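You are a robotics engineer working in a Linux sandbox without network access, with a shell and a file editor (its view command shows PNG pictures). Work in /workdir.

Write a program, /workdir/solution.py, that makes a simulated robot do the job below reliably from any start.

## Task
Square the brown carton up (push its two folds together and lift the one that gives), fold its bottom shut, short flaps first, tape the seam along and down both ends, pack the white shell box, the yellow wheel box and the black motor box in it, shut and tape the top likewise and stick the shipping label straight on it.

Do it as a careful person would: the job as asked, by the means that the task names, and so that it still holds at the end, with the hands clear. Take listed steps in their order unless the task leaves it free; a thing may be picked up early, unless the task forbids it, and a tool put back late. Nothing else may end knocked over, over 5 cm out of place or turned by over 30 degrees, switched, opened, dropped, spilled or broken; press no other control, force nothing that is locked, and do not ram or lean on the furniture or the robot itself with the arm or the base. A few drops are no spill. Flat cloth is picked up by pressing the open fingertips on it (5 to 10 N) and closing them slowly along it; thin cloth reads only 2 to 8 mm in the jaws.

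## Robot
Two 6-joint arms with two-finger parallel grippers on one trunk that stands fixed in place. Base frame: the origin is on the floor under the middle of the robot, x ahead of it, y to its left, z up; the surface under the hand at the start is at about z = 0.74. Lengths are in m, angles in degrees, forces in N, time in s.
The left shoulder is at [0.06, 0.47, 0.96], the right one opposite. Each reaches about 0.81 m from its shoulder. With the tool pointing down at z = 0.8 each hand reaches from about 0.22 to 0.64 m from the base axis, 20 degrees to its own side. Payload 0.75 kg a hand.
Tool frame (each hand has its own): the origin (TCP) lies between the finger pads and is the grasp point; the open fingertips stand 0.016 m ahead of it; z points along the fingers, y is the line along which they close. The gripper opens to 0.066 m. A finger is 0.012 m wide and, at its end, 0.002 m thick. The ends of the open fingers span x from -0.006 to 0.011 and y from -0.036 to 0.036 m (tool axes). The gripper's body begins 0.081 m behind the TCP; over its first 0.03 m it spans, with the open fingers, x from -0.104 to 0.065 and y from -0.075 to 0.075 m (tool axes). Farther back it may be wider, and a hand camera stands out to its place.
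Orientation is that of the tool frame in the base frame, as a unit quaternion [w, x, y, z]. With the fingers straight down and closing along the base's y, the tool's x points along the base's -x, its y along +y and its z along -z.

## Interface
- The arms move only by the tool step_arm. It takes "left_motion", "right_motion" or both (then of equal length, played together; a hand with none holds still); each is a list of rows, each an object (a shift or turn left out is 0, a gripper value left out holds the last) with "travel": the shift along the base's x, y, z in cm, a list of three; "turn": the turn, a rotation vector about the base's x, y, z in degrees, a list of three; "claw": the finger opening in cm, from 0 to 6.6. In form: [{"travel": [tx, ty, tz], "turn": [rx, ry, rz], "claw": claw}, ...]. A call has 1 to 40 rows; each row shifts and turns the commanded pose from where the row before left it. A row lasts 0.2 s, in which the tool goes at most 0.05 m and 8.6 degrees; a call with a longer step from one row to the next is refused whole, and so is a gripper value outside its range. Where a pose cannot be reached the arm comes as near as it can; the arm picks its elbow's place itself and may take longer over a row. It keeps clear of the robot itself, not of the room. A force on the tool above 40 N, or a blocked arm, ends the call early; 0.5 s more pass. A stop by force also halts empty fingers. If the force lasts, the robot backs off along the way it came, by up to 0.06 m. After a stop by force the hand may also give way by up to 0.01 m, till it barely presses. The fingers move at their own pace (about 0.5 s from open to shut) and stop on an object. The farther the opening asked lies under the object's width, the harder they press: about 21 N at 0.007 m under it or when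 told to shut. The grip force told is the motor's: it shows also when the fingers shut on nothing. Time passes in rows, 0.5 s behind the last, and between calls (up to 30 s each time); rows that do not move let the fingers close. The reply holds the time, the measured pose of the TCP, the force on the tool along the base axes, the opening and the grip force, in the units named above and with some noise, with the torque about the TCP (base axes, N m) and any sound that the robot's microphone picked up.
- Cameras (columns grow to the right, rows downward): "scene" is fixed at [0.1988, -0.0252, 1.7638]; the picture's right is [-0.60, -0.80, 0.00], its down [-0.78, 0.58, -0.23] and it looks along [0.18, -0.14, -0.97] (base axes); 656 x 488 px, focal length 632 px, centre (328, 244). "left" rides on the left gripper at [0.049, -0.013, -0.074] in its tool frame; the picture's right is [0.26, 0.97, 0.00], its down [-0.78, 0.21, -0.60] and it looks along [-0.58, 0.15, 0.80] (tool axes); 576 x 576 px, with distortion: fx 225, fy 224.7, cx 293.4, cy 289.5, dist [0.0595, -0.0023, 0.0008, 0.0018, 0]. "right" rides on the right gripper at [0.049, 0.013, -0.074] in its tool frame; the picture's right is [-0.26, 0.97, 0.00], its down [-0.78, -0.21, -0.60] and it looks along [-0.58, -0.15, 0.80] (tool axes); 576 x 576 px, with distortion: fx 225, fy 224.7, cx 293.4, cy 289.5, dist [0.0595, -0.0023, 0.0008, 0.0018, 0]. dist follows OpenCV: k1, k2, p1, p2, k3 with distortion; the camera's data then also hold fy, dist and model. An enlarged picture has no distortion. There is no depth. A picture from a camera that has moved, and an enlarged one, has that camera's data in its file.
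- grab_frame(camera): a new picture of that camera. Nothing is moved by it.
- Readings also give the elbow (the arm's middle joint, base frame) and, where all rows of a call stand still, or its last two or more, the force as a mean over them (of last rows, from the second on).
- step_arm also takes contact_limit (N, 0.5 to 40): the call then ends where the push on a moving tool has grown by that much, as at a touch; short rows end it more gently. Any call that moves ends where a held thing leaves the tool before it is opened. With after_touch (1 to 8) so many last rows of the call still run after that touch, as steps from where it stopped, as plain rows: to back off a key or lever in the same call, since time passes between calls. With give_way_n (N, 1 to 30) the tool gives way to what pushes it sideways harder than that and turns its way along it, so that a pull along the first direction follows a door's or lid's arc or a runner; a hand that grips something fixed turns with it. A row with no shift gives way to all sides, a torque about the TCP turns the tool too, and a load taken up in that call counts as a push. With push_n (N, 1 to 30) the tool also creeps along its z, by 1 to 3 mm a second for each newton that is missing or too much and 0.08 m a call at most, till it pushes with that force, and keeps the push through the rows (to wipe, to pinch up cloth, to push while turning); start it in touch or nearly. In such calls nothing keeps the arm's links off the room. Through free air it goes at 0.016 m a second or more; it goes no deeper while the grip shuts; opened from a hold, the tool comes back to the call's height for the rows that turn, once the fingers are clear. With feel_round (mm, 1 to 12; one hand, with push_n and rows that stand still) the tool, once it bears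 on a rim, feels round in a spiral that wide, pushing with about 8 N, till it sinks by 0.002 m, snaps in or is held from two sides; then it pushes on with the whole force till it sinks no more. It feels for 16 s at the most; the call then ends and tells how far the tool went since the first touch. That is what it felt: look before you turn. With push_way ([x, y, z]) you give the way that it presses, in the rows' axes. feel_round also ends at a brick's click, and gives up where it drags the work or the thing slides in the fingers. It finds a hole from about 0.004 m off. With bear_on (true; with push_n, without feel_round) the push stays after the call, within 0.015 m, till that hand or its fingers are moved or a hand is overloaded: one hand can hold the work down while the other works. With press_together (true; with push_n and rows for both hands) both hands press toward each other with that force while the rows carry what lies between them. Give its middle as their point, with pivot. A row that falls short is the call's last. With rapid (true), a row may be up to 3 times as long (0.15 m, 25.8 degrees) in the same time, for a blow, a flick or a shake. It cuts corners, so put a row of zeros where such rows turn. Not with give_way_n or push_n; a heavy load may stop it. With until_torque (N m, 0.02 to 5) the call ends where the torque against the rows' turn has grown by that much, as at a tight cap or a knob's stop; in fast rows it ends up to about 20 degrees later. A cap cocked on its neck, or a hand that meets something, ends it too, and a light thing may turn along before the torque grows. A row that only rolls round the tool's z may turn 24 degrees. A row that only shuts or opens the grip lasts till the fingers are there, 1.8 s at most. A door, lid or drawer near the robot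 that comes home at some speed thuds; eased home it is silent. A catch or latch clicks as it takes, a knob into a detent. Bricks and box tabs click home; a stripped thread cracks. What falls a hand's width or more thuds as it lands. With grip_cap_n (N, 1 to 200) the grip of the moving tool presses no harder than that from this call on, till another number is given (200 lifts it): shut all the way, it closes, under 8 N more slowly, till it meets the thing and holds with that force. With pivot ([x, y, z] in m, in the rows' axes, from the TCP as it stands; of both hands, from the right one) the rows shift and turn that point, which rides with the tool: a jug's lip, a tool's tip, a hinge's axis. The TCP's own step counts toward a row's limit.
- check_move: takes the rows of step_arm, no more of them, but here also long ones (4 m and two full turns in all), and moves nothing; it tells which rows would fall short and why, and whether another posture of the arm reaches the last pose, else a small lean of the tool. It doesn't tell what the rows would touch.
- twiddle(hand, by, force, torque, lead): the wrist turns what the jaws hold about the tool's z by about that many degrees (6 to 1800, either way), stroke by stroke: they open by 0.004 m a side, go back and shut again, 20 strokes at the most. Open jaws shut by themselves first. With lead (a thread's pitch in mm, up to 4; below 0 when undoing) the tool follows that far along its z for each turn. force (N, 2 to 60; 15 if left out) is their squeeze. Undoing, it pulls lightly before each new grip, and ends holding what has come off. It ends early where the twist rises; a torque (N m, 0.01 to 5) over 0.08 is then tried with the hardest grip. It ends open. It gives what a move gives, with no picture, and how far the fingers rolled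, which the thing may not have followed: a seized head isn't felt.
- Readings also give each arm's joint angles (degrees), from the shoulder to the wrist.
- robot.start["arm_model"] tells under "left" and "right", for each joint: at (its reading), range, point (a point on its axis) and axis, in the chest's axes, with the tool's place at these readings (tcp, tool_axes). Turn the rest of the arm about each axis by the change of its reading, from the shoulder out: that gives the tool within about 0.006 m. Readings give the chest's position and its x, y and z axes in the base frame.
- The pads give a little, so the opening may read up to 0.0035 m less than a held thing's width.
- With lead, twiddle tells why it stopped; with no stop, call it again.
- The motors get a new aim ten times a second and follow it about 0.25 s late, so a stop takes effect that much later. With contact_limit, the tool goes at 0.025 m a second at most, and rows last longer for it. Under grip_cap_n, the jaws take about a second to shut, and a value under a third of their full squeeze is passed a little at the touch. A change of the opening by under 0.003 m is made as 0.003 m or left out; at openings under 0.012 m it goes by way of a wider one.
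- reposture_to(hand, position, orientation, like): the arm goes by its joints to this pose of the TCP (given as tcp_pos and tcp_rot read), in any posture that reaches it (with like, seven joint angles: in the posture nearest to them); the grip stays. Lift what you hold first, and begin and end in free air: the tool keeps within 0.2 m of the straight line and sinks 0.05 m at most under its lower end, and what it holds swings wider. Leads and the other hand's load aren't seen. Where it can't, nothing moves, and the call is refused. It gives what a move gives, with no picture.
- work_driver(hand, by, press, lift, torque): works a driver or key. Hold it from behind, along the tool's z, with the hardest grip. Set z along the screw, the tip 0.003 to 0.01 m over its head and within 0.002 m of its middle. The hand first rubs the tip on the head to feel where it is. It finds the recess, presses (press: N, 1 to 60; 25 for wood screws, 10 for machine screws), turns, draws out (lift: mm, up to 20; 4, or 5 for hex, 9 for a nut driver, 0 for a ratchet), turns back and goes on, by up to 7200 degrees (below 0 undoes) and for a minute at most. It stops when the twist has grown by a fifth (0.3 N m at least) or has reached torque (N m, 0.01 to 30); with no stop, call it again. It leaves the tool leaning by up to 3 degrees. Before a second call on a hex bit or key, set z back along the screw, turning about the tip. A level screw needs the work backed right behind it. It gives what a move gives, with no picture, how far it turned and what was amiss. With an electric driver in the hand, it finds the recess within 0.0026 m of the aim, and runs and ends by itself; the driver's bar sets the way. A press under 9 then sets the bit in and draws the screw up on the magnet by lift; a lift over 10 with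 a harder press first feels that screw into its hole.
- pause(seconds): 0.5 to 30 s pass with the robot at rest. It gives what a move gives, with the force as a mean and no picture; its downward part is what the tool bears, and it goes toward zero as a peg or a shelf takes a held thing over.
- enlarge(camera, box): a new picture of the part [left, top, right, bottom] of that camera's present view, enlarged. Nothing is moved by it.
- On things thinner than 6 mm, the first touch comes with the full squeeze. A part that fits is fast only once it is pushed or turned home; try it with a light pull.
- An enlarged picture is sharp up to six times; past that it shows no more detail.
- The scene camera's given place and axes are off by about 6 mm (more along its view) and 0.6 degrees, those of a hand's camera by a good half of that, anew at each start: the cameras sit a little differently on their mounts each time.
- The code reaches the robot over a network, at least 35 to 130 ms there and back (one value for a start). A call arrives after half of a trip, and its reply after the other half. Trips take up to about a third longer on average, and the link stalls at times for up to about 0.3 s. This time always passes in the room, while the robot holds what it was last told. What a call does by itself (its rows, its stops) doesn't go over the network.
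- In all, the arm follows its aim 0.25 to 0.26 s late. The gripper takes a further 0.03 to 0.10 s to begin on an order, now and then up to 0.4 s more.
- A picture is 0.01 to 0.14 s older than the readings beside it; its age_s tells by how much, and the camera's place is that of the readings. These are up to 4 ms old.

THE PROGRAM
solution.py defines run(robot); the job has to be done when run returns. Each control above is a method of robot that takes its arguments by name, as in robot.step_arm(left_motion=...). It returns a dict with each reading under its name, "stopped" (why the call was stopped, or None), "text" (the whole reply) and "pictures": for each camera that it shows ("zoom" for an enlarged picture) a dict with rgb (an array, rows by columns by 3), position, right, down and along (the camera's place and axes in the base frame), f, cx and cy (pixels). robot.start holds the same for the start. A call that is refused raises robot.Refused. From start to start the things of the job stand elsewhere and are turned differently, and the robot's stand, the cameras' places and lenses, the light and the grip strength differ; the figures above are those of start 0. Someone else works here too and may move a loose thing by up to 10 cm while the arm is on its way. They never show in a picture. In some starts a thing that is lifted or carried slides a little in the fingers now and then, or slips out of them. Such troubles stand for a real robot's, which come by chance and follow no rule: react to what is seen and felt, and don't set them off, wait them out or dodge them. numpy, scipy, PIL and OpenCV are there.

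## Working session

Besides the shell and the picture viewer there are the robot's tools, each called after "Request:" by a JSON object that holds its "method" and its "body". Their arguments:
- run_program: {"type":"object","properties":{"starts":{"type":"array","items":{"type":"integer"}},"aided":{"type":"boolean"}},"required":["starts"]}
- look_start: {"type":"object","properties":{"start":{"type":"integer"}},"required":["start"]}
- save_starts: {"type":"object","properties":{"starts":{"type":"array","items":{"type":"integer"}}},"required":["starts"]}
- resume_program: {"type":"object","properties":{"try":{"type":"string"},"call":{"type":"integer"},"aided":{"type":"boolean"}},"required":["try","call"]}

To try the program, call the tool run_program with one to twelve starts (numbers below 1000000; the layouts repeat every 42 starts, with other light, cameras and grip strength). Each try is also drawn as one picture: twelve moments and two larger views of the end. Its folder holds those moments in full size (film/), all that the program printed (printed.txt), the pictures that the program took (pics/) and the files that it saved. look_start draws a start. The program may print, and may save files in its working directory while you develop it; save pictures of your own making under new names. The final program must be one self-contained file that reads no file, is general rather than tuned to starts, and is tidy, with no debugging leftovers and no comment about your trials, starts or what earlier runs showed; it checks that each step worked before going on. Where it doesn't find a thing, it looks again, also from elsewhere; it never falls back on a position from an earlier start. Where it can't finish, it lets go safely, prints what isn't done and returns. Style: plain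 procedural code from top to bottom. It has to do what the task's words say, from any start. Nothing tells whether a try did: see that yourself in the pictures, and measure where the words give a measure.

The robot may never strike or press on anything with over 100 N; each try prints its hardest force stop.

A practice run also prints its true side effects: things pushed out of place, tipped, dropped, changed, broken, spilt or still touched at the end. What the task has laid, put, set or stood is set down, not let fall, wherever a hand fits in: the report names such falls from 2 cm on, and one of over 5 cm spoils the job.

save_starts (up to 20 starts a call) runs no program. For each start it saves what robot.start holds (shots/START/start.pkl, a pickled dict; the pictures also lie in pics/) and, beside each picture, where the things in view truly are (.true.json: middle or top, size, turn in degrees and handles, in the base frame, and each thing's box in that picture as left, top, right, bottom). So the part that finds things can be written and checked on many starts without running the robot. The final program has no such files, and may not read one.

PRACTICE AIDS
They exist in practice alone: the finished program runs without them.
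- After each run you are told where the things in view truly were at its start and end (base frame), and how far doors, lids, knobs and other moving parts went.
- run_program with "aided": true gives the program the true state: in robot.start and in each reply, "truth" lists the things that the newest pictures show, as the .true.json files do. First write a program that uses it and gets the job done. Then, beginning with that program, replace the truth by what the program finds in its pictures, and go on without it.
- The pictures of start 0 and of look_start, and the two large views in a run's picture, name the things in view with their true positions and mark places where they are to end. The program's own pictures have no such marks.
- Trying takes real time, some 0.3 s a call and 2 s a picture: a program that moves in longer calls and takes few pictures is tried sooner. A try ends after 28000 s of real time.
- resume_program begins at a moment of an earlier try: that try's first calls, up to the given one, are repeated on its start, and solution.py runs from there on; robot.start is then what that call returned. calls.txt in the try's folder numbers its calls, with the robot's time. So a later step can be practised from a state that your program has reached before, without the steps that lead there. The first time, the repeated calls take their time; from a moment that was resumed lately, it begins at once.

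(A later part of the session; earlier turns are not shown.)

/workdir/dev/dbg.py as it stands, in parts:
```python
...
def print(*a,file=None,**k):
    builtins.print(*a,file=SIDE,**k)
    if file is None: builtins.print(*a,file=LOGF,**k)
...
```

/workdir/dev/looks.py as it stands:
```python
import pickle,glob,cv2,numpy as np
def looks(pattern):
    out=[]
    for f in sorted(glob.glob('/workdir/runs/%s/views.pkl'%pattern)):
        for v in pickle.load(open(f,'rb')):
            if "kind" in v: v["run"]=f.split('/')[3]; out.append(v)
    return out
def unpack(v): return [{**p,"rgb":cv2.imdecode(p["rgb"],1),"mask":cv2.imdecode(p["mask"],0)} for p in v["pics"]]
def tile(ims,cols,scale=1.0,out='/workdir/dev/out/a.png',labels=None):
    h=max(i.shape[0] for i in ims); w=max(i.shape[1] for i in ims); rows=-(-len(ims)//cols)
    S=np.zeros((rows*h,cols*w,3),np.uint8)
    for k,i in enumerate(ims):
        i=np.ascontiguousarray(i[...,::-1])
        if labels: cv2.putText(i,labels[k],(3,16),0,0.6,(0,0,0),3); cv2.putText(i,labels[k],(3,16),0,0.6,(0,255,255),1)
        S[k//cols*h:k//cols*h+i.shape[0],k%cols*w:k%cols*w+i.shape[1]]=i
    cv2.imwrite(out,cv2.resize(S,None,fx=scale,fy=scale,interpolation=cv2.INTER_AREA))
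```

Request:
{"method": "run_program", "body": {"starts": [0,32,5,16,19,33,10,29], "aided": true}}

```text
start 0: the program ran to its end; ended at 324 s after 204 calls; force stops 1, the hardest at 43 N; side effects: parcel back is still touched; parcel front bottom is still touched; sold shell is still touched; sold wheels is still touched; sold motor is still touched; picture: runs/100_start0/film.png
truly, at the start (base frame, m): brown carton middle [0.361, -0.189, 0.742], turned -67.0 degrees; white shell box middle [0.282, 0.018, 0.774], turned -160.0 degrees; brown carton inside top [0.32, -0.206, 0.818], turned -67.0 degrees; yellow wheel box middle [0.316, 0.117, 0.755], turned 4.0 degrees; black motor box middle [0.331, 0.189, 0.758], turned -32.0 degrees; shipping label middle [0.459, 0.133, 0.815], turned -82.0 degrees; label feeder middle [0.496, 0.138, 0.777], turned -82.0 degrees; brown carton left top flap middle [0.426, -0.123, 0.748], turned to 0.0 degrees (shut 90.0, open 0.0); brown carton back wall middle [0.42, -0.327, 0.751], turned to 178.0 degrees (shut 90.0, open 0.0); brown carton left wall middle [0.348, -0.156, 0.748], turned to 2.0 degrees (shut 90.0, open 0.0); brown carton back top flap middle [0.502, -0.292, 0.751], turned to 0.0 degrees (shut 90.0, open 0.0); brown carton back bottom flap middle [0.338, -0.361, 0.751], turned to 0.0 degrees (shut 90.0, open 0.0); brown carton front top flap middle [0.443, -0.154, 0.742], turned to 0.0 degrees (shut 90.0, open 0.0); brown carton left bottom flap middle [0.269, -0.19, 0.748], turned to 0.0 degrees (shut 90.0, open 0.0); red tape gun middle [0.389, -0.549, 0.769], turned 7.0 degrees; brown carton front bottom flap middle [0.28, -0.223, 0.742], turned to 0.0 degrees (shut 90.0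, open 0.0)
truly, at the end (base frame, m): brown carton middle [0.462, -0.019, 0.866], turned 158.0 degrees; brown carton inside top [0.432, -0.09, 0.911], turned 158.0 degrees; black motor box middle [0.001, -0.072, 0.851], turned -89.0 degrees; shipping label middle [0.459, 0.133, 0.815], turned -82.0 degrees; brown carton back bottom flap middle [0.407, -0.155, 0.955], turned to 11.3 degrees (shut 90.0, open 0.0); brown carton back wall middle [0.404, -0.162, 0.866], turned to 89.6 degrees (shut 90.0, open 0.0); brown carton front bottom flap middle [0.457, -0.031, 0.953], turned to 19.8 degrees (shut 90.0, open 0.0); brown carton right bottom flap middle [0.365, -0.062, 0.918], turned to 83.0 degrees (shut 90.0, open 0.0); brown carton right wall middle [0.329, -0.048, 0.866], turned to 90.4 degrees (shut 90.0, open 0.0); brown carton left bottom flap middle [0.501, -0.119, 0.92], turned to 80.2 degrees (shut 90.0, open 0.0); brown carton back top flap middle [0.405, -0.16, 0.778], turned to 3.3 degrees (shut 90.0, open 0.0); brown carton left wall middle [0.536, -0.133, 0.866], turned to 90.4 degrees (shut 90.0, open 0.0); brown carton right top flap middle [0.33, -0.048, 0.782], turned to 0.0 degrees (shut 90.0, open 0.0); brown carton left top flap middle [0.536, -0.133, 0.782], turned to -0.0 degrees (shut 90.0, open 0.0); brown carton front top flap middle [0.462, -0.018, 0.778], turned to -1.4 degrees (shut 90.0, open 0.0); label feeder middle [0.496, 0.138, 0.777], turned -82.0 degrees
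truly, parts that move: brown carton left top flap turns from 90 (shut) to 0 (open) degrees: 0 at the start, 0 to 0 on the way, -0 at the end; brown carton back wall turns from 90 (shut) to 0 (open) degrees: 178 at the start, 45 to 178 on the way, 89.6 at the end; brown carton left wall turns from 90 (shut) to 0 (open) degrees: 2 at the start, 2 to 135 on the way, 90.4 at the end; brown carton back top flap turns from 90 (shut) to 0 (open) degrees: 0 at the start, -5.4 to 7.5 on the way, 3.3 at the end; brown carton back bottom flap turns from 90 (shut) to 0 (open) degrees: 0 at the start, -3.4 to 27.9 on the way, 11.3 at the end; brown carton front top flap turns from 90 (shut) to 0 (open) degrees: 0 at the start, -1.4 to 4.1 on the way, -1.4 at the end; brown carton left bottom flap turns from 90 (shut) to 0 (open) degrees: 0 at the start, 0 to 111.1 on the way, 80.2 at the end; brown carton front bottom flap turns from 90 (shut) to 0 (open) degrees: 0 at the start, 0 to 50.7 on the way, 19.8 at the end
TROUBLE in shut a long flap jammed
## END call 204

start 32: the program ran to its end; ended at 174 s after 115 calls; force stops 0; side effects: sold shell is still touched; sold wheels is still touched; sold motor is still touched; picture: runs/100_start32/film.png
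truly, at the start (base frame, m): brown carton middle [0.424, -0.041, 0.742], turned -67.0 degrees; white shell box middle [0.557, 0.174, 0.774], turned 21.0 degrees; brown carton inside top [0.383, -0.058, 0.818], turned -67.0 degrees; yellow wheel box middle [0.348, 0.156, 0.755], turned 122.0 degrees; black motor box middle [0.368, 0.301, 0.758], turned -63.0 degrees; shipping label middle [0.509, 0.303, 0.815], turned -84.0 degrees; brown carton left bottom flap middle [0.332, -0.041, 0.748], turned to 0.0 degrees (shut 90.0, open 0.0); brown carton front bottom flap middle [0.342, -0.075, 0.742], turned to 0.0 degrees (shut 90.0, open 0.0); brown carton left wall middle [0.41, -0.008, 0.748], turned to 2.0 degrees (shut 90.0, open 0.0); brown carton back bottom flap middle [0.4, -0.213, 0.751], turned to 0.0 degrees (shut 90.0, open 0.0); brown carton back wall middle [0.482, -0.179, 0.751], turned to 178.0 degrees (shut 90.0, open 0.0); brown carton left top flap middle [0.488, 0.025, 0.748], turned to 0.0 degrees (shut 90.0, open 0.0); brown carton front top flap middle [0.506, -0.006, 0.742], turned to 0.0 degrees (shut 90.0, open 0.0); brown carton back top flap middle [0.564, -0.145, 0.751], turned to 0.0 degrees (shut 90.0, open 0.0); label feeder middle [0.547, 0.307, 0.777], turned -84.0 degrees; red tape gun middle [0.489, -0.399, 0.769], turned 7.0 degrees
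truly, at the end (base frame, m): brown carton inside top [0.363, 0.01, 0.818], turned -94.0 degrees; shipping label middle [0.509, 0.303, 0.815], turned -84.0 degrees; brown carton back wall middle [0.398, -0.142, 0.751], turned to 178.0 degrees (shut 90.0, open 0.0); brown carton left bottom flap middle [0.325, 0.048, 0.748], turned to 0.0 degrees (shut 90.0, open 0.0); brown carton back bottom flap middle [0.309, -0.137, 0.751], turned to 0.0 degrees (shut 90.0, open 0.0); brown carton left wall middle [0.409, 0.042, 0.748], turned to 2.0 degrees (shut 90.0, open 0.0); brown carton front bottom flap middle [0.319, 0.013, 0.742], turned to 0.1 degrees (shut 90.0, open 0.0); brown carton back top flap middle [0.486, -0.148, 0.751], turned to 0.0 degrees (shut 90.0, open 0.0); brown carton left top flap middle [0.494, 0.037, 0.748], turned to 0.0 degrees (shut 90.0, open 0.0); brown carton front top flap middle [0.496, 0.002, 0.742], turned to 0.1 degrees (shut 90.0, open 0.0); red tape gun middle [0.489, -0.399, 0.769], turned 7.0 degrees; label feeder middle [0.547, 0.307, 0.777], turned -84.0 degrees
truly, parts that move: brown carton left bottom flap turns from 90 (shut) to 0 (open) degrees: 0 at the start, 0 to 0 on the way, 0 at the end; brown carton front bottom flap turns from 90 (shut) to 0 (open) degrees: 0 at the start, 0 to 0.1 on the way, 0.1 at the end; brown carton left wall turns from 90 (shut) to 0 (open) degrees: 2 at the start, 2 to 2 on the way, 2 at the end; brown carton back bottom flap turns from 90 (shut) to 0 (open) degrees: 0 at the start, 0 to 0 on the way, 0 at the end; brown carton back wall turns from 90 (shut) to 0 (open) degrees: 178 at the start, 178 to 178 on the way, 178 at the end; brown carton left top flap turns from 90 (shut) to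 0 (open) degrees: 0 at the start, 0 to 0 on the way, 0 at the end; brown carton front top flap turns from 90 (shut) to 0 (open) degrees: 0 at the start, 0 to 0.1 on the way, 0.1 at the end; brown carton back top flap turns from 90 (shut) to 0 (open) degrees: 0 at the start, 0 to 0 on the way, 0 at the end
TROUBLE in square the carton doesn't stay square
## END call 115

start 5: the program ran to its end; ended at 469 s after 283 calls; force stops 6, the hardest at 40 N; side effects: sold shell is still touched; sold wheels is still touched; sold motor is still touched; picture: runs/100_start5/film.png
truly, at the start (base frame, m): brown carton middle [0.451, -0.072, 0.742], turned -71.0 degrees; white shell box middle [0.386, 0.126, 0.774], turned -28.0 degrees; brown carton inside top [0.408, -0.086, 0.818], turned -71.0 degrees; yellow wheel box middle [0.476, 0.252, 0.755], turned 143.0 degrees; black motor box middle [0.359, 0.292, 0.758], turned 179.0 degrees; shipping label middle [0.587, 0.213, 0.815], turned -89.0 degrees; brown carton left bottom flap middle [0.359, -0.066, 0.748], turned to 0.0 degrees (shut 90.0, open 0.0); brown carton front bottom flap middle [0.366, -0.1, 0.742], turned to 0.0 degrees (shut 90.0, open 0.0); brown carton left wall middle [0.439, -0.038, 0.748], turned to 2.0 degrees (shut 90.0, open 0.0); brown carton back bottom flap middle [0.414, -0.242, 0.751], turned to 0.0 degrees (shut 90.0, open 0.0); brown carton left top flap middle [0.52, -0.011, 0.748], turned to 0.0 degrees (shut 90.0, open 0.0); brown carton front top flap middle [0.535, -0.043, 0.742], turned to 0.0 degrees (shut 90.0, open 0.0); brown carton back wall middle [0.499, -0.214, 0.751], turned to 178.0 degrees (shut 90.0, open 0.0); brown carton back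 top flap middle [0.583, -0.185, 0.751], turned to 0.0 degrees (shut 90.0, open 0.0); label feeder middle [0.625, 0.214, 0.777], turned -89.0 degrees; red tote middle [0.475, 0.52, 0.754], turned -90.0 degrees
truly, at the end (base frame, m): brown carton middle [0.401, 0.169, 0.866], turned -177.0 degrees; brown carton inside top [0.404, 0.092, 0.911], turned -177.0 degrees; yellow wheel box middle [0.004, 0.039, 0.848], turned 90.0 degrees; black motor box middle [0.003, -0.074, 0.851], turned 89.0 degrees; shipping label middle [0.587, 0.213, 0.815], turned -89.0 degrees; brown carton back bottom flap middle [0.403, 0.023, 0.954], turned to 12.7 degrees (shut 90.0, open 0.0); brown carton back wall middle [0.403, 0.015, 0.866], turned to 91.9 degrees (shut 90.0, open 0.0); brown carton right bottom flap middle [0.328, 0.087, 0.916], turned to 85.5 degrees (shut 90.0, open 0.0); brown carton left bottom flap middle [0.476, 0.096, 0.914], turned to 88.4 degrees (shut 90.0, open 0.0); brown carton right wall middle [0.29, 0.086, 0.866], turned to 88.1 degrees (shut 90.0, open 0.0); brown carton front bottom flap middle [0.402, 0.139, 0.941], turned to 50.1 degrees (shut 90.0, open 0.0); brown carton back top flap middle [0.403, 0.014, 0.778], turned to -1.3 degrees (shut 90.0, open 0.0); brown carton left wall middle [0.514, 0.097, 0.866], turned to 88.1 degrees (shut 90.0, open 0.0); brown carton left top flap middle [0.514, 0.097, 0.781], turned to -0.0 degrees (shut 90.0, open 0.0); red tote middle [0.475, 0.52, 0.754], turned -90.0 degrees; label feeder middle [0.625, 0.214, 0.777], turned -89.0 degrees
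truly, parts that move: brown carton left bottom flap turns from 90 (shut) to 0 (open) degrees: 0 at the start, 0 to 111 on the way, 88.4 at the end; brown carton front bottom flap turns from 90 (shut) to 0 (open) degrees: 0 at the start, 0 to 90.4 on the way, 50.1 at the end; brown carton left wall turns from 90 (shut) to 0 (open) degrees: 2 at the start, 2 to 135 on the way, 88.1 at the end; brown carton back bottom flap turns from 90 (shut) to 0 (open) degrees: 0 at the start, -8.1 to 37.1 on the way, 12.7 at the end; brown carton left top flap turns from 90 (shut) to 0 (open) degrees: 0 at the start, 0 to 0 on the way, -0 at the end; brown carton front top flap turns from 90 (shut) to 0 (open) degrees: 0 at the start, -0.6 to 7.5 on the way, 7.4 at the end; brown carton back wall turns from 90 (shut) to 0 (open) degrees: 178 at the start, 45 to 178 on the way, 91.9 at the end; brown carton back top flap turns from 90 (shut) to 0 (open) degrees: 0 at the start, -3.7 to 3.1 on the way, -1.3 at the end
TROUBLE in turn the carton slipped
## END call 283

start 16: the program ran to its end; ended at 304 s after 176 calls; force stops 0; side effects: sold shell is still touched; sold wheels is still touched; sold motor is still touched; picture: runs/100_start16/film.png
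truly, at the start (base frame, m): brown carton middle [0.345, -0.249, 0.742], turned -65.0 degrees; white shell box middle [0.482, -0.036, 0.774], turned -12.0 degrees; brown carton inside top [0.304, -0.268, 0.818], turned -65.0 degrees; yellow wheel box middle [0.308, 0.053, 0.755], turned -8.0 degrees; black motor box middle [0.375, 0.129, 0.758], turned 121.0 degrees; shipping label middle [0.469, 0.096, 0.815], turned -89.0 degrees; brown carton back wall middle [0.407, -0.386, 0.751], turned to 178.0 degrees (shut 90.0, open 0.0); label feeder middle [0.507, 0.096, 0.777], turned -89.0 degrees; brown carton back bottom flap middle [0.326, -0.423, 0.751], turned to 0.0 degrees (shut 90.0, open 0.0); brown carton left top flap middle [0.407, -0.182, 0.748], turned to 0.0 degrees (shut 90.0, open 0.0); brown carton back top flap middle [0.488, -0.349, 0.751], turned to 0.0 degrees (shut 90.0, open 0.0); brown carton left wall middle [0.33, -0.218, 0.748], turned to 2.0 degrees (shut 90.0, open 0.0); brown carton front top flap middle [0.425, -0.212, 0.742], turned to 0.0 degrees (shut 90.0, open 0.0); red tape gun middle [0.439, -0.599, 0.769], turned 7.0 degrees; brown carton front bottom flap middle [0.264, -0.287, 0.742], turned to 0.0 degrees (shut 90.0, open 0.0); brown carton left bottom flap middle [0.253, -0.253, 0.748], turned to 0.0 degrees (shut 90.0, open 0.0)
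truly, at the end (base frame, m): brown carton middle [0.357, -0.152, 0.742], turned 21.0 degrees; white shell box middle [-0.086, 0.013, 0.867], turned 90.0 degrees; yellow wheel box middle [0.0, 0.057, 0.848], turned 90.0 degrees; black motor box middle [0.003, -0.07, 0.851], turned 90.0 degrees; shipping label middle [0.469, 0.096, 0.815], turned -89.0 degrees; brown carton left bottom flap middle [0.293, -0.267, 0.818], turned to 11.8 degrees (shut 90.0, open 0.0); brown carton left wall middle [0.255, -0.192, 0.819], turned to 88.2 degrees (shut 90.0, open 0.0); brown carton back bottom flap middle [0.394, -0.233, 0.896], turned to -0.6 degrees (shut 90.0, open 0.0); brown carton back wall middle [0.362, -0.151, 0.895], turned to 91.8 degrees (shut 90.0, open 0.0); brown carton left top flap middle [0.225, -0.113, 0.819], turned to 0.2 degrees (shut 90.0, open 0.0); brown carton back top flap middle [0.33, -0.068, 0.895], turned to 0.2 degrees (shut 90.0, open 0.0); brown carton front bottom flap middle [0.39, -0.235, 0.742], turned to 1.0 degrees (shut 90.0, open 0.0); red tote middle [0.425, 0.37, 0.754], turned -90.0 degrees; purple step gauge middle [0.31, 0.609, 0.756], turned -87.0 degrees; clear wheel tube middle [0.443, 0.562, 0.766], turned -92.0 degrees; brown carton right bottom flap middle [0.495, -0.19, 0.818], turned to 0.1 degrees (shut 90.0, open 0.0)
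truly, parts that move: brown carton back wall turns from 90 (shut) to 0 (open) degrees: 178 at the start, 45 to 178 on the way, 91.8 at the end; brown carton back bottom flap turns from 90 (shut) to 0 (open) degrees: 0 at the start, -6 to 0 on the way, -0.6 at the end; brown carton left top flap turns from 90 (shut) to 0 (open) degrees: 0 at the start, 0 to 0.2 on the way, 0.2 at the end; brown carton back top flap turns from 90 (shut) to 0 (open) degrees: 0 at the start, 0 to 0.2 on the way, 0.2 at the end; brown carton left wall turns from 90 (shut) to 0 (open) degrees: 2 at the start, 2 to 135 on the way, 88.2 at the end; brown carton front top flap turns from 90 (shut) to 0 (open) degrees: 0 at the start, 0 to 1.3 on the way, 1.2 at the end; brown carton front bottom flap turns from 90 (shut) to 0 (open) degrees: 0 at the start, 0 to 1.5 on the way, 1 at the end; brown carton left bottom flap turns from 90 (shut) to 0 (open) degrees: 0 at the start, 0 to 18.1 on the way, 11.8 at the end
TROUBLE in stand the carton slipped
## END call 176

start 19: the program ran to its end; ended at 308 s after 181 calls; force stops 0; side effects: parcel back bottom is still touched; parcel right bottom is still touched; parcel front bottom is still touched; sold shell is still touched; sold wheels is still touched; sold motor is still touched; picture: runs/100_start19/film.png
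truly, at the start (base frame, m): brown carton middle [0.42, -0.207, 0.742], turned -97.0 degrees; white shell box middle [0.414, -0.018, 0.774], turned -8.0 degrees; brown carton inside top [0.376, -0.202, 0.818], turned -97.0 degrees; yellow wheel box middle [0.259, -0.031, 0.755], turned 23.0 degrees; black motor box middle [0.329, 0.097, 0.758], turned -133.0 degrees; shipping label middle [0.473, 0.102, 0.815], turned -83.0 degrees; label feeder middle [0.511, 0.107, 0.777], turned -83.0 degrees; brown carton left bottom flap middle [0.34, -0.162, 0.748], turned to 0.0 degrees (shut 90.0, open 0.0); brown carton left wall middle [0.424, -0.172, 0.748], turned to 2.0 degrees (shut 90.0, open 0.0); brown carton back wall middle [0.403, -0.356, 0.751], turned to 178.0 degrees (shut 90.0, open 0.0); brown carton back bottom flap middle [0.315, -0.346, 0.751], turned to 0.0 degrees (shut 90.0, open 0.0); brown carton front bottom flap middle [0.332, -0.197, 0.742], turned to 0.0 degrees (shut 90.0, open 0.0); brown carton back top flap middle [0.491, -0.366, 0.751], turned to 0.0 degrees (shut 90.0, open 0.0); red tote middle [0.375, 0.37, 0.754], turned -90.0 degrees; brown carton left top flap middle [0.509, -0.181, 0.748], turned to 0.0 degrees (shut 90.0, open 0.0); brown carton front top flap middle [0.508, -0.217, 0.742], turned to 0.0 degrees (shut 90.0, open 0.0)
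truly, at the end (base frame, m): brown carton middle [0.425, -0.093, 0.867], turned 138.0 degrees; white shell box middle [-0.079, -0.001, 0.867], turned 90.0 degrees; brown carton inside top [0.374, -0.15, 0.912], turned 138.0 degrees; yellow wheel box middle [0.01, 0.042, 0.848], turned -90.0 degrees; black motor box middle [0.009, -0.065, 0.851], turned -90.0 degrees; shipping label middle [0.473, 0.102, 0.815], turned -83.0 degrees; brown carton right bottom flap middle [0.318, -0.1, 0.914], turned to 90.6 degrees (shut 90.0, open 0.0); brown carton left bottom flap middle [0.428, -0.199, 0.915], turned to 87.4 degrees (shut 90.0, open 0.0); brown carton front bottom flap middle [0.406, -0.115, 0.942], turned to 50.5 degrees (shut 90.0, open 0.0); brown carton back bottom flap middle [0.34, -0.186, 0.944], turned to 45.5 degrees (shut 90.0, open 0.0); brown carton right wall middle [0.29, -0.074, 0.868], turned to 89.4 degrees (shut 90.0, open 0.0); brown carton left wall middle [0.456, -0.224, 0.866], turned to 89.4 degrees (shut 90.0, open 0.0); brown carton back wall middle [0.321, -0.206, 0.867], turned to 90.6 degrees (shut 90.0, open 0.0); brown carton right top flap middle [0.29, -0.074, 0.783], turned to 0.0 degrees (shut 90.0, open 0.0); brown carton left top flap middle [0.456, -0.224, 0.781], turned to -0.0 degrees (shut 90.0, open 0.0); brown carton front top flap middle [0.424, -0.093, 0.778], turned to 0.5 degrees (shut 90.0, open 0.0)
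truly, parts that move: brown carton left bottom flap turns from 90 (shut) to 0 (open) degrees: 0 at the start, 0 to 106.4 on the way, 87.4 at the end; brown carton left wall turns from 90 (shut) to 0 (open) degrees: 2 at the start, 2 to 135 on the way, 89.4 at the end; brown carton back wall turns from 90 (shut) to 0 (open) degrees: 178 at the start, 45 to 178 on the way, 90.6 at the end; brown carton back bottom flap turns from 90 (shut) to 0 (open) degrees: 0 at the start, -9 to 45.5 on the way, 45.5 at the end; brown carton front bottom flap turns from 90 (shut) to 0 (open) degrees: 0 at the start, 0 to 50.6 on the way, 50.5 at the end; brown carton back top flap turns from 90 (shut) to 0 (open) degrees: 0 at the start, -0.2 to 0.3 on the way, 0.3 at the end; brown carton left top flap turns from 90 (shut) to 0 (open) degrees: 0 at the start, 0 to 0 on the way, -0 at the end; brown carton front top flap turns from 90 (shut) to 0 (open) degrees: 0 at the start, 0 to 1.8 on the way, 0.5 at the end
TROUBLE in shut the flaps jammed
## END call 181

start 33: the program ran to its end; ended at 373 s after 210 calls; force stops 0; side effects: sold shell is still touched; sold wheels is still touched; sold motor is still touched; picture: runs/100_start33/film.png
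truly, at the start (base frame, m): brown carton middle [0.387, -0.205, 0.742], turned -82.0 degrees; white shell box middle [0.358, -0.021, 0.774], turned -167.0 degrees; brown carton inside top [0.343, -0.211, 0.818], turned -82.0 degrees; yellow wheel box middle [0.226, -0.003, 0.755], turned 93.0 degrees; black motor box middle [0.317, 0.168, 0.758], turned 109.0 degrees; shipping label middle [0.427, 0.118, 0.815], turned -80.0 degrees; brown carton back wall middle [0.407, -0.354, 0.751], turned to 178.0 degrees (shut 90.0, open 0.0); brown carton back bottom flap middle [0.319, -0.366, 0.751], turned to 0.0 degrees (shut 90.0, open 0.0); label feeder middle [0.464, 0.125, 0.777], turned -80.0 degrees; brown carton back top flap middle [0.495, -0.342, 0.751], turned to 0.0 degrees (shut 90.0, open 0.0); brown carton left bottom flap middle [0.298, -0.182, 0.748], turned to 0.0 degrees (shut 90.0, open 0.0); brown carton left wall middle [0.382, -0.17, 0.748], turned to 2.0 degrees (shut 90.0, open 0.0); brown carton front bottom flap middle [0.299, -0.217, 0.742], turned to 0.0 degrees (shut 90.0, open 0.0); brown carton front top flap middle [0.475, -0.193, 0.742], turned to 0.0 degrees (shut 90.0, open 0.0); brown carton left top flap middle [0.466, -0.159, 0.748], turned to 0.0 degrees (shut 90.0, open 0.0); red tape gun middle [0.389, -0.549, 0.769], turned 7.0 degrees
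truly, at the end (base frame, m): brown carton middle [0.339, -0.382, 0.742], turned -76.0 degrees; white shell box middle [-0.098, -0.016, 0.867], turned 92.0 degrees; yellow wheel box middle [-0.003, 0.044, 0.849], turned -91.0 degrees; black motor box middle [-0.006, -0.072, 0.854], turned 90.0 degrees; shipping label middle [0.427, 0.118, 0.815], turned -80.0 degrees; brown carton back bottom flap middle [0.255, -0.409, 0.895], turned to 0.3 degrees (shut 90.0, open 0.0); brown carton left bottom flap middle [0.231, -0.298, 0.819], turned to 1.4 degrees (shut 90.0, open 0.0); brown carton back wall middle [0.341, -0.388, 0.895], turned to 92.2 degrees (shut 90.0, open 0.0); brown carton left wall middle [0.313, -0.276, 0.819], turned to 87.8 degrees (shut 90.0, open 0.0); brown carton back top flap middle [0.427, -0.366, 0.895], turned to 0.1 degrees (shut 90.0, open 0.0); brown carton front bottom flap middle [0.253, -0.404, 0.742], turned to 0.5 degrees (shut 90.0, open 0.0); brown carton left top flap middle [0.395, -0.256, 0.819], turned to -0.1 degrees (shut 90.0, open 0.0); brown carton right bottom flap middle [0.288, -0.521, 0.818], turned to -11.9 degrees (shut 90.0, open 0.0); brown carton right wall middle [0.367, -0.493, 0.819], turned to 87.8 degrees (shut 90.0, open 0.0); red tote middle [0.375, 0.42, 0.754], turned -90.0 degrees; brown carton front top flap middle [0.426, -0.361, 0.742], turned to 0.2 degrees (shut 90.0, open 0.0)
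truly, parts that move: brown carton back wall turns from 90 (shut) to 0 (open) degrees: 178 at the start, 45 to 178 on the way, 92.2 at the end; brown carton back bottom flap turns from 90 (shut) to 0 (open) degrees: 0 at the start, 0 to 0.3 on the way, 0.3 at the end; brown carton back top flap turns from 90 (shut) to 0 (open) degrees: 0 at the start, 0 to 0.1 on the way, 0.1 at the end; brown carton left bottom flap turns from 90 (shut) to 0 (open) degrees: 0 at the start, 0 to 1.4 on the way, 1.4 at the end; brown carton left wall turns from 90 (shut) to 0 (open) degrees: 2 at the start, 2 to 135 on the way, 87.8 at the end; brown carton front bottom flap turns from 90 (shut) to 0 (open) degrees: 0 at the start, 0 to 0.7 on the way, 0.5 at the end; brown carton front top flap turns from 90 (shut) to 0 (open) degrees: 0 at the start, 0 to 0.4 on the way, 0.2 at the end; brown carton left top flap turns from 90 (shut) to 0 (open) degrees: 0 at the start, -0.1 to 0 on the way, -0.1 at the end
TROUBLE in stand the carton slipped
## END call 210

start 10: the program ran to its end; ended at 211 s after 138 calls; force stops 0; side effects: sold shell is still touched; sold wheels is still touched; picture: runs/100_start10/film.png
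truly, at the start (base frame, m): brown carton middle [0.404, -0.25, 0.742], turned -75.0 degrees; white shell box middle [0.401, -0.018, 0.774], turned 140.0 degrees; brown carton inside top [0.361, -0.261, 0.818], turned -75.0 degrees; yellow wheel box middle [0.41, 0.12, 0.755], turned -44.0 degrees; black motor box middle [0.542, -0.059, 0.758], turned 160.0 degrees; shipping label middle [0.57, 0.064, 0.815], turned -94.0 degrees; brown carton left bottom flap middle [0.313, -0.238, 0.748], turned to 0.0 degrees (shut 90.0, open 0.0); brown carton left wall middle [0.395, -0.216, 0.748], turned to 2.0 degrees (shut 90.0, open 0.0); brown carton front bottom flap middle [0.318, -0.273, 0.742], turned to 0.0 degrees (shut 90.0, open 0.0); brown carton back bottom flap middle [0.356, -0.418, 0.751], turned to 0.0 degrees (shut 90.0, open 0.0); brown carton back wall middle [0.442, -0.395, 0.751], turned to 178.0 degrees (shut 90.0, open 0.0); brown carton left top flap middle [0.477, -0.195, 0.748], turned to 0.0 degrees (shut 90.0, open 0.0); brown carton front top flap middle [0.49, -0.228, 0.742], turned to 0.0 degrees (shut 90.0, open 0.0); brown carton right bottom flap middle [0.368, -0.451, 0.744], turned to -0.0 degrees (shut 90.0, open 0.0); brown carton right wall middle [0.451, -0.429, 0.744], turned to 2.0 degrees (shut 90.0, open 0.0); brown carton back top flap middle [0.528, -0.373, 0.751], turned to 0.0 degrees (shut 90.0, open 0.0)
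truly, at the end (base frame, m): white shell box middle [-0.086, -0.005, 0.867], turned 90.0 degrees; brown carton inside top [0.361, -0.261, 0.818], turned -75.0 degrees; yellow wheel box middle [0.008, 0.038, 0.848], turned -90.0 degrees; black motor box middle [0.539, -0.057, 0.758], turned 151.0 degrees; shipping label middle [0.57, 0.064, 0.815], turned -94.0 degrees; brown carton back bottom flap middle [0.356, -0.418, 0.751], turned to 0.0 degrees (shut 90.0, open 0.0); brown carton right bottom flap middle [0.368, -0.451, 0.744], turned to -0.0 degrees (shut 90.0, open 0.0); red tote middle [0.475, 0.37, 0.754], turned -90.0 degrees; brown carton back wall middle [0.442, -0.395, 0.751], turned to 178.0 degrees (shut 90.0, open 0.0); brown carton front bottom flap middle [0.318, -0.273, 0.742], turned to 0.0 degrees (shut 90.0, open 0.0); brown carton right wall middle [0.451, -0.429, 0.744], turned to 2.0 degrees (shut 90.0, open 0.0); brown carton left bottom flap middle [0.313, -0.238, 0.748], turned to 0.0 degrees (shut 90.0, open 0.0); purple step gauge middle [0.36, 0.609, 0.756], turned -87.0 degrees; brown carton left wall middle [0.395, -0.216, 0.748], turned to 2.0 degrees (shut 90.0, open 0.0); brown carton back top flap middle [0.528, -0.373, 0.751], turned to 0.0 degrees (shut 90.0, open 0.0); brown carton right top flap middle [0.533, -0.408, 0.744], turned to -0.0 degrees (shut 90.0, open 0.0)
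truly, parts that move: brown carton left bottom flap turns from 90 (shut) to 0 (open) degrees: 0 at the start, 0 to 0 on the way, 0 at the end; brown carton left wall turns from 90 (shut) to 0 (open) degrees: 2 at the start, 2 to 2 on the way, 2 at the end; brown carton front bottom flap turns from 90 (shut) to 0 (open) degrees: 0 at the start, 0 to 0 on the way, 0 at the end; brown carton back bottom flap turns from 90 (shut) to 0 (open) degrees: 0 at the start, 0 to 0 on the way, 0 at the end; brown carton back wall turns from 90 (shut) to 0 (open) degrees: 178 at the start, 178 to 178 on the way, 178 at the end; brown carton left top flap turns from 90 (shut) to 0 (open) degrees: 0 at the start, 0 to 0 on the way, 0 at the end; brown carton front top flap turns from 90 (shut) to 0 (open) degrees: 0 at the start, 0 to 0 on the way, 0 at the end; brown carton right bottom flap turns from 90 (shut) to 0 (open) degrees: -0 at the start, -0 to -0 on the way, -0 at the end
TROUBLE in clear the black box can't be moved
## END call 138

start 29: the program ran to its end; ended at 299 s after 160 calls; force stops 1, the hardest at 40 N; side effects: sold shell is still touched; sold wheels is still touched; sold motor is still touched; picture: runs/100_start29/film.png
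truly, at the start (base frame, m): brown carton middle [0.477, -0.157, 0.742], turned -87.0 degrees; white shell box middle [0.557, 0.024, 0.774], turned 0.0 degrees; brown carton inside top [0.433, -0.159, 0.818], turned -87.0 degrees; yellow wheel box middle [0.453, 0.149, 0.755], turned 3.0 degrees; black motor box middle [0.334, 0.099, 0.758], turned -61.0 degrees; shipping label middle [0.576, 0.149, 0.815], turned -87.0 degrees; brown carton front bottom flap middle [0.389, -0.161, 0.742], turned to 0.0 degrees (shut 90.0, open 0.0); brown carton back bottom flap middle [0.395, -0.311, 0.751], turned to 0.0 degrees (shut 90.0, open 0.0); brown carton left bottom flap middle [0.391, -0.126, 0.748], turned to 0.0 degrees (shut 90.0, open 0.0); brown carton back wall middle [0.484, -0.307, 0.751], turned to 178.0 degrees (shut 90.0, open 0.0); brown carton left wall middle [0.476, -0.122, 0.748], turned to 2.0 degrees (shut 90.0, open 0.0); brown carton front top flap middle [0.566, -0.153, 0.742], turned to 0.0 degrees (shut 90.0, open 0.0); brown carton back top flap middle [0.573, -0.303, 0.751], turned to 0.0 degrees (shut 90.0, open 0.0); brown carton left top flap middle [0.561, -0.118, 0.748], turned to 0.0 degrees (shut 90.0, open 0.0); label feeder middle [0.614, 0.151, 0.777], turned -87.0 degrees; red tape gun middle [0.489, -0.549, 0.769], turned 7.0 degrees
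truly, at the end (base frame, m): brown carton middle [0.391, -0.041, 0.742], turned -95.0 degrees; white shell box middle [-0.082, -0.002, 0.867], turned -90.0 degrees; brown carton inside top [0.347, -0.038, 0.818], turned -95.0 degrees; yellow wheel box middle [0.004, 0.041, 0.848], turned -90.0 degrees; black motor box middle [0.007, -0.067, 0.851], turned -89.0 degrees; shipping label middle [0.576, 0.149, 0.815], turned -87.0 degrees; brown carton left bottom flap middle [0.309, 0.001, 0.748], turned to 0.0 degrees (shut 90.0, open 0.0); brown carton back wall middle [0.378, -0.191, 0.751], turned to 178.0 degrees (shut 90.0, open 0.0); brown carton back bottom flap middle [0.29, -0.183, 0.751], turned to 0.0 degrees (shut 90.0, open 0.0); brown carton left wall middle [0.394, -0.006, 0.748], turned to 2.0 degrees (shut 90.0, open 0.0); brown carton front bottom flap middle [0.303, -0.034, 0.742], turned to 0.1 degrees (shut 90.0, open 0.0); brown carton back top flap middle [0.467, -0.198, 0.751], turned to 0.0 degrees (shut 90.0, open 0.0); brown carton left top flap middle [0.479, -0.014, 0.748], turned to 0.0 degrees (shut 90.0, open 0.0); brown carton front top flap middle [0.48, -0.049, 0.742], turned to 0.1 degrees (shut 90.0, open 0.0); label feeder middle [0.614, 0.151, 0.777], turned -87.0 degrees; red tape gun middle [0.489, -0.549, 0.769], turned 7.0 degrees
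truly, parts that move: brown carton front bottom flap turns from 90 (shut) to 0 (open) degrees: 0 at the start, 0 to 0.1 on the way, 0.1 at the end; brown carton back bottom flap turns from 90 (shut) to 0 (open) degrees: 0 at the start, 0 to 0 on the way, 0 at the end; brown carton left bottom flap turns from 90 (shut) to 0 (open) degrees: 0 at the start, 0 to 0 on the way, 0 at the end; brown carton back wall turns from 90 (shut) to 0 (open) degrees: 178 at the start, 178 to 178 on the way, 178 at the end; brown carton left wall turns from 90 (shut) to 0 (open) degrees: 2 at the start, 2 to 2 on the way, 2 at the end; brown carton front top flap turns from 90 (shut) to 0 (open) degrees: 0 at the start, 0 to 0.1 on the way, 0.1 at the end; brown carton back top flap turns from 90 (shut) to 0 (open) degrees: 0 at the start, 0 to 0 on the way, 0 at the end; brown carton left top flap turns from 90 (shut) to 0 (open) degrees: 0 at the start, 0 to 0 on the way, 0 at the end
TROUBLE in square the carton doesn't stay square
## END call 160
```

```bash
cd /workdir; for s in 0 32 5 16 19 33 10 29; do echo "== $s"; cut -c1-170 runs/100_start$s/log.txt | grep -v "^survey\|cached\|bearings"; done; for s in 33 10 29; do for f in runs/100_start$s/cal_*.pkl; do b=$(basename $f); cp $f dev/out/calcache/${b#cal_}; done; done
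```

```text
== 0
   box white is off by [-0.009  0.009  0.   ]
   box yellow is off by [-0.007 -0.011 -0.   ]
   box black is off by [-0.01  -0.007 -0.   ]
## MARK clear call 59 t=82.8
   goal [ 0.32 -0.21  0.74] -91 0.7279229586770062
   lying 0.386 -0.258 0.746 brg -67.0 th 2.0 tilt 0.1 [nan  0.  0.  0.]
   lying 0.349 -0.226 0.746 brg -99.8 th 2.0 tilt 0.1 [nan  0.  0.  0.]
   lying 0.306 -0.200 0.746 brg -83.6 th 2.0 tilt 0.1 [nan  0.  0.  0.]
   lying 0.333 -0.211 0.746 brg -94.2 th 2.0 tilt 0.1 [nan  0.  0.  0.]
## MARK placed call 109 t=172.1
   lying 0.341 -0.146 0.819 brg -94.8 th 90.3 tilt 0.1 [ 0. -0.  0.  0.]
## MARK square call 128 t=218.4
   stand 0.368 -0.146 0.866 brg -45.7 th 89.3 tilt 0.2 [-0.  0.  1. -3.]
## MARK stand call 148 t=254.9
   stand 0.363 -0.142 0.866 brg -46.2 th 89.7 tilt 0.0 [59. 57.  1. -3.]
   stand 0.385 -0.123 0.866 brg -48.9 th 91.0 tilt 0.2 [80. 95. 22. 10.]
   stand 0.424 -0.061 0.866 brg -21.2 th 90.4 tilt 0.1 [78. 81. 16. 11.]
  !! call 203 stopped in row 2 (left hand): the force on the tool passed its limit at 43 N (the readings are from after the stop); the commanded pose is now the measured 
TROUBLE in shut a long flap jammed
## END call 204
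== 32
## MARK clear call 58 t=85.0
   goal [ 0.375 -0.06   0.74 ] -91 1.0
   lying 0.448 -0.110 0.746 brg -67.2 th 2.0 tilt 0.1 [nan  0.  0.  0.]
   lying 0.397 -0.068 0.746 brg -93.6 th 2.0 tilt 0.1 [nan  0.  0.  0.]
## MARK placed call 79 t=119.6
  !! call 80 left hand out of reach, approached as far as the arm can: row 21 (row 21: joint 6 at its end (1 is at the shoulder); short by 0.037 m and 1.0 degrees)
  !! call 81 left hand out of reach, approached as far as the arm can: row 2 (row 2: joint 6 at its end (1 is at the shoulder); short by 0.032 m and 2.0 degrees)
  !! call 86 left hand out of reach, approached as far as the arm can: row 12 (row 12: joint 6 at its end (1 is at the shoulder); short by 0.004 m and 1.0 degrees)
   lying 0.397 -0.067 0.746 brg -93.6 th 2.0 tilt 0.1 [nan  0.  0.  0.]
  !! call 92 left hand out of reach, approached as far as the arm can: row 20 (row 20: joint 6 at its end (1 is at the shoulder); short by 0.014 m and 1.0 degrees)
  !! call 93 left hand out of reach, approached as far as the arm can: row 2 (row 2: joint 6 at its end (1 is at the shoulder); short by 0.03 m and 2.0 degrees)
  !! call 98 left hand out of reach, approached as far as the arm can: row 13 (row 13: joint 6 at its end (1 is at the shoulder); short by 0.004 m and 1.0 degrees)
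   lying 0.397 -0.067 0.746 brg -93.6 th 2.0 tilt 0.1 [nan  0.  0.  0.]
  !! call 104 left hand out of reach, approached as far as the arm can: row 20 (row 20: joint 6 at its end (1 is at the shoulder); short by 0.014 m and 1.0 degrees)
  !! call 105 left hand out of reach, approached as far as the arm can: row 2 (row 2: joint 6 at its end (1 is at the shoulder); short by 0.03 m and 2.0 degrees)
  !! call 109 left hand out of reach, approached as far as the arm can: row 13 (row 13: joint 6 at its end (1 is at the shoulder); short by 0.003 m and 1.0 degrees)
   lying 0.397 -0.067 0.746 brg -93.6 th 2.0 tilt 0.1 [nan  0.  0.  0.]
TROUBLE in square the carton doesn't stay square
## END call 115
== 5
   box black is off by [-0.008 -0.009 -0.   ]
## MARK clear call 56 t=80.5
   goal [ 0.375 -0.105  0.74 ] -91 1.0
   lying 0.470 -0.143 0.746 brg -71.3 th 2.0 tilt 0.1 [nan  0.  0.  0.]
   lying 0.392 -0.115 0.746 brg -93.8 th 2.0 tilt 0.1 [nan  0.  0.  0.]
## MARK placed call 76 t=114.7
   lying 0.393 -0.043 0.819 brg -93.4 th 90.6 tilt 0.1 [ 0. -0.  0.  1.]
## MARK square call 95 t=161.2
   stand 0.369 -0.148 0.866 brg -44.8 th 76.8 tilt 0.0 [-0.  0.  1. -8.]
## MARK stand call 110 t=194.1
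   stand 0.363 -0.142 0.866 brg -44.3 th 88.9 tilt 0.0 [58. 55.  1. -8.]
   stand 0.377 -0.123 0.866 brg -44.6 th 90.5 tilt 0.3 [82. 96. 22. 16.]
   stand 0.412 -0.060 0.867 brg -17.5 th 90.3 tilt 0.0 [82. 83. 22. 16.]
   stand 0.407 -0.066 0.866 brg -14.9 th 91.1 tilt 0.2 [90. 90. 90. 16.]
## MARK shut call 170 t=271.8
   gun [ 0.484 -0.449  0.769] 7.0
  !! call 197 stopped in row 1 (right hand): the arm was blocked; the commanded pose is now the measured one
  !! call 198 stopped in row 10 (right hand): the arm was blocked; the commanded pose is now the measured one
  !! call 199 stopped in row 6 (right hand): the arm was blocked; the commanded pose is now the measured one
  !! call 200 stopped in row 5 (right hand): the arm was blocked; the commanded pose is now the measured one
  !! call 201 stopped in row 6 (right hand): the force on the tool passed its limit at 40 N (the readings are from after the stop); the commanded pose is now the measured
  !! call 202 stopped in row 4 (right hand): the force on the tool passed its limit at 40 N (the readings are from after the stop); the commanded pose is now the measured
  !! call 203 stopped in row 4 (right hand): the force on the tool passed its limit at 40 N (the readings are from after the stop); the commanded pose is now the measured
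  !! call 204 stopped in row 4 (right hand): the force on the tool passed its limit at 40 N (the readings are from after the stop); the commanded pose is now the measured
  !! call 206 stopped in row 7 (right hand): the force on the tool passed its limit at 40 N (the readings are from after the stop); the commanded pose is now the measured
  !! call 208 stopped in row 6 (right hand): the force on the tool passed its limit at 40 N (the readings are from after the stop); the commanded pose is now the measured
  !! call 211 stopped in row 12 (right hand): the arm was blocked; the commanded pose is now the measured one
  !! call 217 right hand out of reach, approached as far as the arm can: row 5 (row 5: joint 6 at its end (1 is at the shoulder); short by 0.009 m and 1.0 degrees)
  !! call 220 right hand out of reach, approached as far as the arm can: row 1 (row 1: joint 6 at its end (1 is at the shoulder); short by 0.011 m and 2.0 degrees)
  !! call 222 right hand out of reach, approached as far as the arm can: row 1 (row 1: joint 6 at its end (1 is at the shoulder); short by 0.007 m and 2.0 degrees)
  !! call 224 right hand out of reach, approached as far as the arm can: row 1 (row 1: joint 6 at its end (1 is at the shoulder); short by 0.009 m and 2.0 degrees)
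  !! call 226 right hand out of reach, approached as far as the arm can: row 1 (row 1: joint 6 at its end (1 is at the shoulder); short by 0.01 m and 2.0 degrees)
  !! call 228 right hand out of reach, approached as far as the arm can: row 1 (row 1: joint 6 at its end (1 is at the shoulder); short by 0.014 m and 3.0 degrees)
  !! call 229 right hand out of reach, approached as far as the arm can: row 1 (row 1: joint 6 at its end (1 is at the shoulder); short by 0.014 m and 4.0 degrees)
  !! call 230 right hand out of reach, approached as far as the arm can: row 1 (row 1: joint 6 at its end (1 is at the shoulder); short by 0.019 m and 4.0 degrees)
  !! call 231 right hand out of reach, approached as far as the arm can: row 1 (row 1: joint 6 at its end (1 is at the shoulder); short by 0.02 m and 4.0 degrees)
  !! call 232 right hand out of reach, approached as far as the arm can: row 1 (row 1: joint 6 at its end (1 is at the shoulder); short by 0.013 m and 4.0 degrees)
  !! call 233 right hand out of reach, approached as far as the arm can: row 1 (row 1: joint 6 at its end (1 is at the shoulder); short by 0.024 m and 4.0 degrees)
  !! call 234 right hand out of reach, approached as far as the arm can: row 1 (row 1: joint 6 at its end (1 is at the shoulder); short by 0.024 m and 4.0 degrees)
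  !! call 235 right hand out of reach, approached as far as the arm can: row 1 (row 1: joint 6 at its end (1 is at the shoulder); short by 0.013 m and 4.0 degrees)
  !! call 236 right hand out of reach, approached as far as the arm can: row 1 (row 1: joint 6 at its end (1 is at the shoulder); short by 0.011 m and 3.0 degrees)
  !! call 237 right hand out of reach, approached as far as the arm can: row 1 (row 1: joint 6 at its end (1 is at the shoulder); short by 0.011 m and 3.0 degrees)
## MARK down call 237 t=364.1
  !! call 239 right hand out of reach, approached as far as the arm can: row 1 (row 1: joint 6 at its end (1 is at the shoulder); short by 0.008 m and 2.0 degrees)
  !! call 240 right hand out of reach, approached as far as the arm can: row 2 (row 2: joint 6 at its end (1 is at the shoulder); short by 0.014 m and 2.0 degrees)
   gun [ 0.484 -0.444  0.769] 13.0
   stand 0.384 0.055 0.866 brg 1.5 th 88.1 tilt 0.2 [88. 86. 51. 12.]
## MARK tape call 259 t=408.1
  !! call 260 right hand out of reach, approached as far as the arm can: row 25 (row 25: joint 5 at its end (1 is at the shoulder); short by 0.006 m and 8.0 degrees)
   lying 0.397 0.091 0.866 brg 2.8 th 91.9 tilt 90.0 [-0.  1. -1.  7.]
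TROUBLE in turn the carton slipped
## END call 283
== 16
   box white is off by [-0.008  0.013  0.   ]
   box yellow is off by [ 0.012 -0.059  0.   ]
   box yellow is off by [-0.01   0.012 -0.   ]
## MARK clear call 80 t=124.6
   goal [ 0.32 -0.24  0.74] -91 0.9087149790424159
   lying 0.371 -0.318 0.746 brg -65.3 th 2.0 tilt 0.1 [nan  0.  0.  0.]
   lying 0.355 -0.259 0.746 brg -101.5 th 2.0 tilt 0.1 [nan  0.  0.  0.]
   lying 0.300 -0.235 0.746 brg -84.2 th 2.0 tilt 0.1 [nan  0.  0.  0.]
   lying 0.333 -0.240 0.746 brg -95.5 th 2.0 tilt 0.1 [nan  0.  0.  0.]
   lying 0.312 -0.236 0.746 brg -88.0 th 2.0 tilt 0.1 [nan  0.  0.  0.]
## MARK placed call 146 t=239.9
   lying 0.316 -0.255 0.905 brg -52.9 th 99.7 tilt 47.1 [ 0. nan -1.  1.]
## MARK square call 164 t=285.5
TROUBLE in stand the carton slipped
## END call 176
== 19
## MARK clear call 56 t=86.9
   goal [ 0.32 -0.24  0.74] -91 0.9994942367131014
   lying 0.406 -0.281 0.746 brg -96.7 th 2.0 tilt 0.1 [nan  0.  0.  0.]
   lying 0.316 -0.237 0.746 brg -85.3 th 2.0 tilt 0.1 [nan  0.  0.  0.]
   lying 0.335 -0.241 0.746 brg -96.1 th 2.0 tilt 0.1 [nan  0.  0.  0.]
   lying 0.312 -0.239 0.746 brg -87.0 th 2.0 tilt 0.1 [nan  0.  0.  0.]
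   lying 0.331 -0.241 0.746 brg -94.0 th 2.0 tilt 0.1 [nan  0.  0.  0.]
## MARK placed call 121 t=197.6
   lying 0.336 -0.175 0.819 brg -93.9 th 90.2 tilt 0.0 [ 0. -0.  0.  0.]
## MARK square call 138 t=242.2
   stand 0.370 -0.149 0.866 brg -45.7 th 89.3 tilt 0.0 [-0.  0.  1. -6.]
## MARK stand call 157 t=278.9
   stand 0.369 -0.150 0.866 brg -45.1 th 88.7 tilt 0.0 [57. 55.  1. -6.]
  !! call 180 stopped in row 1 (left hand): the held thing left the tool; the commanded pose is now the measured one
TROUBLE in shut the flaps jammed
## END call 181
== 33
   box white is off by [-0.015 -0.015  0.   ]
   box yellow is off by [-0.013 -0.001  0.001]
SEARCH black
   box black is off by [-0.015 -0.005  0.   ]
   box black is off by [-0.013 -0.005  0.   ]
SEARCH black
   box black is off by [-0.013 -0.004  0.   ]
   box black is off by [-0.013 -0.005  0.   ]
  !! call 148 left hand out of reach, approached as far as the arm can: row 4 (row 4: the arm would meet the robot's body; short by 0.013 m and 0.0 degrees)
   box black is off by [-0.017 -0.007  0.003]
## MARK clear call 163 t=275.4
   goal [ 0.32  -0.225  0.74 ] -91 0.21887123507670306
   lying 0.392 -0.279 0.746 brg -82.3 th 2.0 tilt 0.1 [nan  0.  0.  0.]
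   lying 0.335 -0.228 0.746 brg -95.9 th 2.0 tilt 0.1 [nan  0.  0.  0.]
## MARK placed call 183 t=311.7
   lying 0.326 -0.241 0.892 brg -55.9 th 87.6 tilt 31.4 [-18.   0.   0.   1.]
## MARK square call 201 t=356.9
TROUBLE in stand the carton slipped
## END call 210
== 10
  !! call 93 stopped in row 2 (right hand): the held thing left the tool; the commanded pose is now the measured one
SEARCH black
  !! call 111 stopped in row 2 (right hand): the held thing left the tool; the commanded pose is now the measured one
SEARCH black
  !! call 129 stopped in row 2 (right hand): the held thing left the tool; the commanded pose is now the measured one
SEARCH black
TROUBLE in clear the black box can't be moved
## END call 138
== 29
## MARK clear call 81 t=127.5
   goal [ 0.375 -0.165  0.74 ] -91 1.0
   lying 0.476 -0.232 0.746 brg -87.4 th 2.0 tilt 0.1 [nan  0.  0.  0.]
   lying 0.382 -0.166 0.746 brg -91.7 th 2.0 tilt 0.1 [nan  0.  0.  0.]
## MARK placed call 100 t=160.2
  !! call 105 stopped in row 1 (left hand): the force on the tool passed its limit at 40 N (the readings are from after the stop); the commanded pose is now the measured 
   lying 0.380 -0.140 0.746 brg -93.0 th 2.0 tilt 0.1 [nan  0.  0.  0.]
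   lying 0.379 -0.116 0.746 brg -95.1 th 2.0 tilt 0.1 [nan  0.  0.  0.]
  !! call 142 left hand out of reach, approached as far as the arm can: row 21 (row 21: joint 6 at its end (1 is at the shoulder); short by 0.035 m and 1.0 degrees)
  !! call 143 left hand out of reach, approached as far as the arm can: row 2 (row 2: joint 6 at its end (1 is at the shoulder); short by 0.03 m and 2.0 degrees)
   lying 0.380 -0.116 0.746 brg -94.9 th 2.0 tilt 0.1 [nan  0.  0.  0.]
TROUBLE in square the carton doesn't stay square
## END call 160
```

```bash
cd /workdir; cat > /tmp/v1.py <<'E'
import sys; sys.path.insert(0,'/workdir/dev')
from looks import *
import collections
L=looks('100_*')+looks('098_*')
print(collections.Counter((v['kind'],v.get('posture'),len(v['pics'])) for v in L))
ims=[];lab=[]
for v in L:
    if v['kind']=='survey' and v['run'].startswith('100'):
        p=[p for p in unpack(v) if p['rgb'].shape[1]==656][-1]
        ims.append(p['rgb']); lab.append(v['run'])
tile(ims[:6],3,1.0,labels=lab)
E
python3 /tmp/v1.py
```

```text
Counter({('box', None, 1): 100, ('carton', 'lying', 2): 67, ('held', None, 1): 29, ('carton', 'standing', 2): 18, ('survey', None, 23): 9, ('survey', None, 3): 5, ('gun', None, 1): 4})
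```

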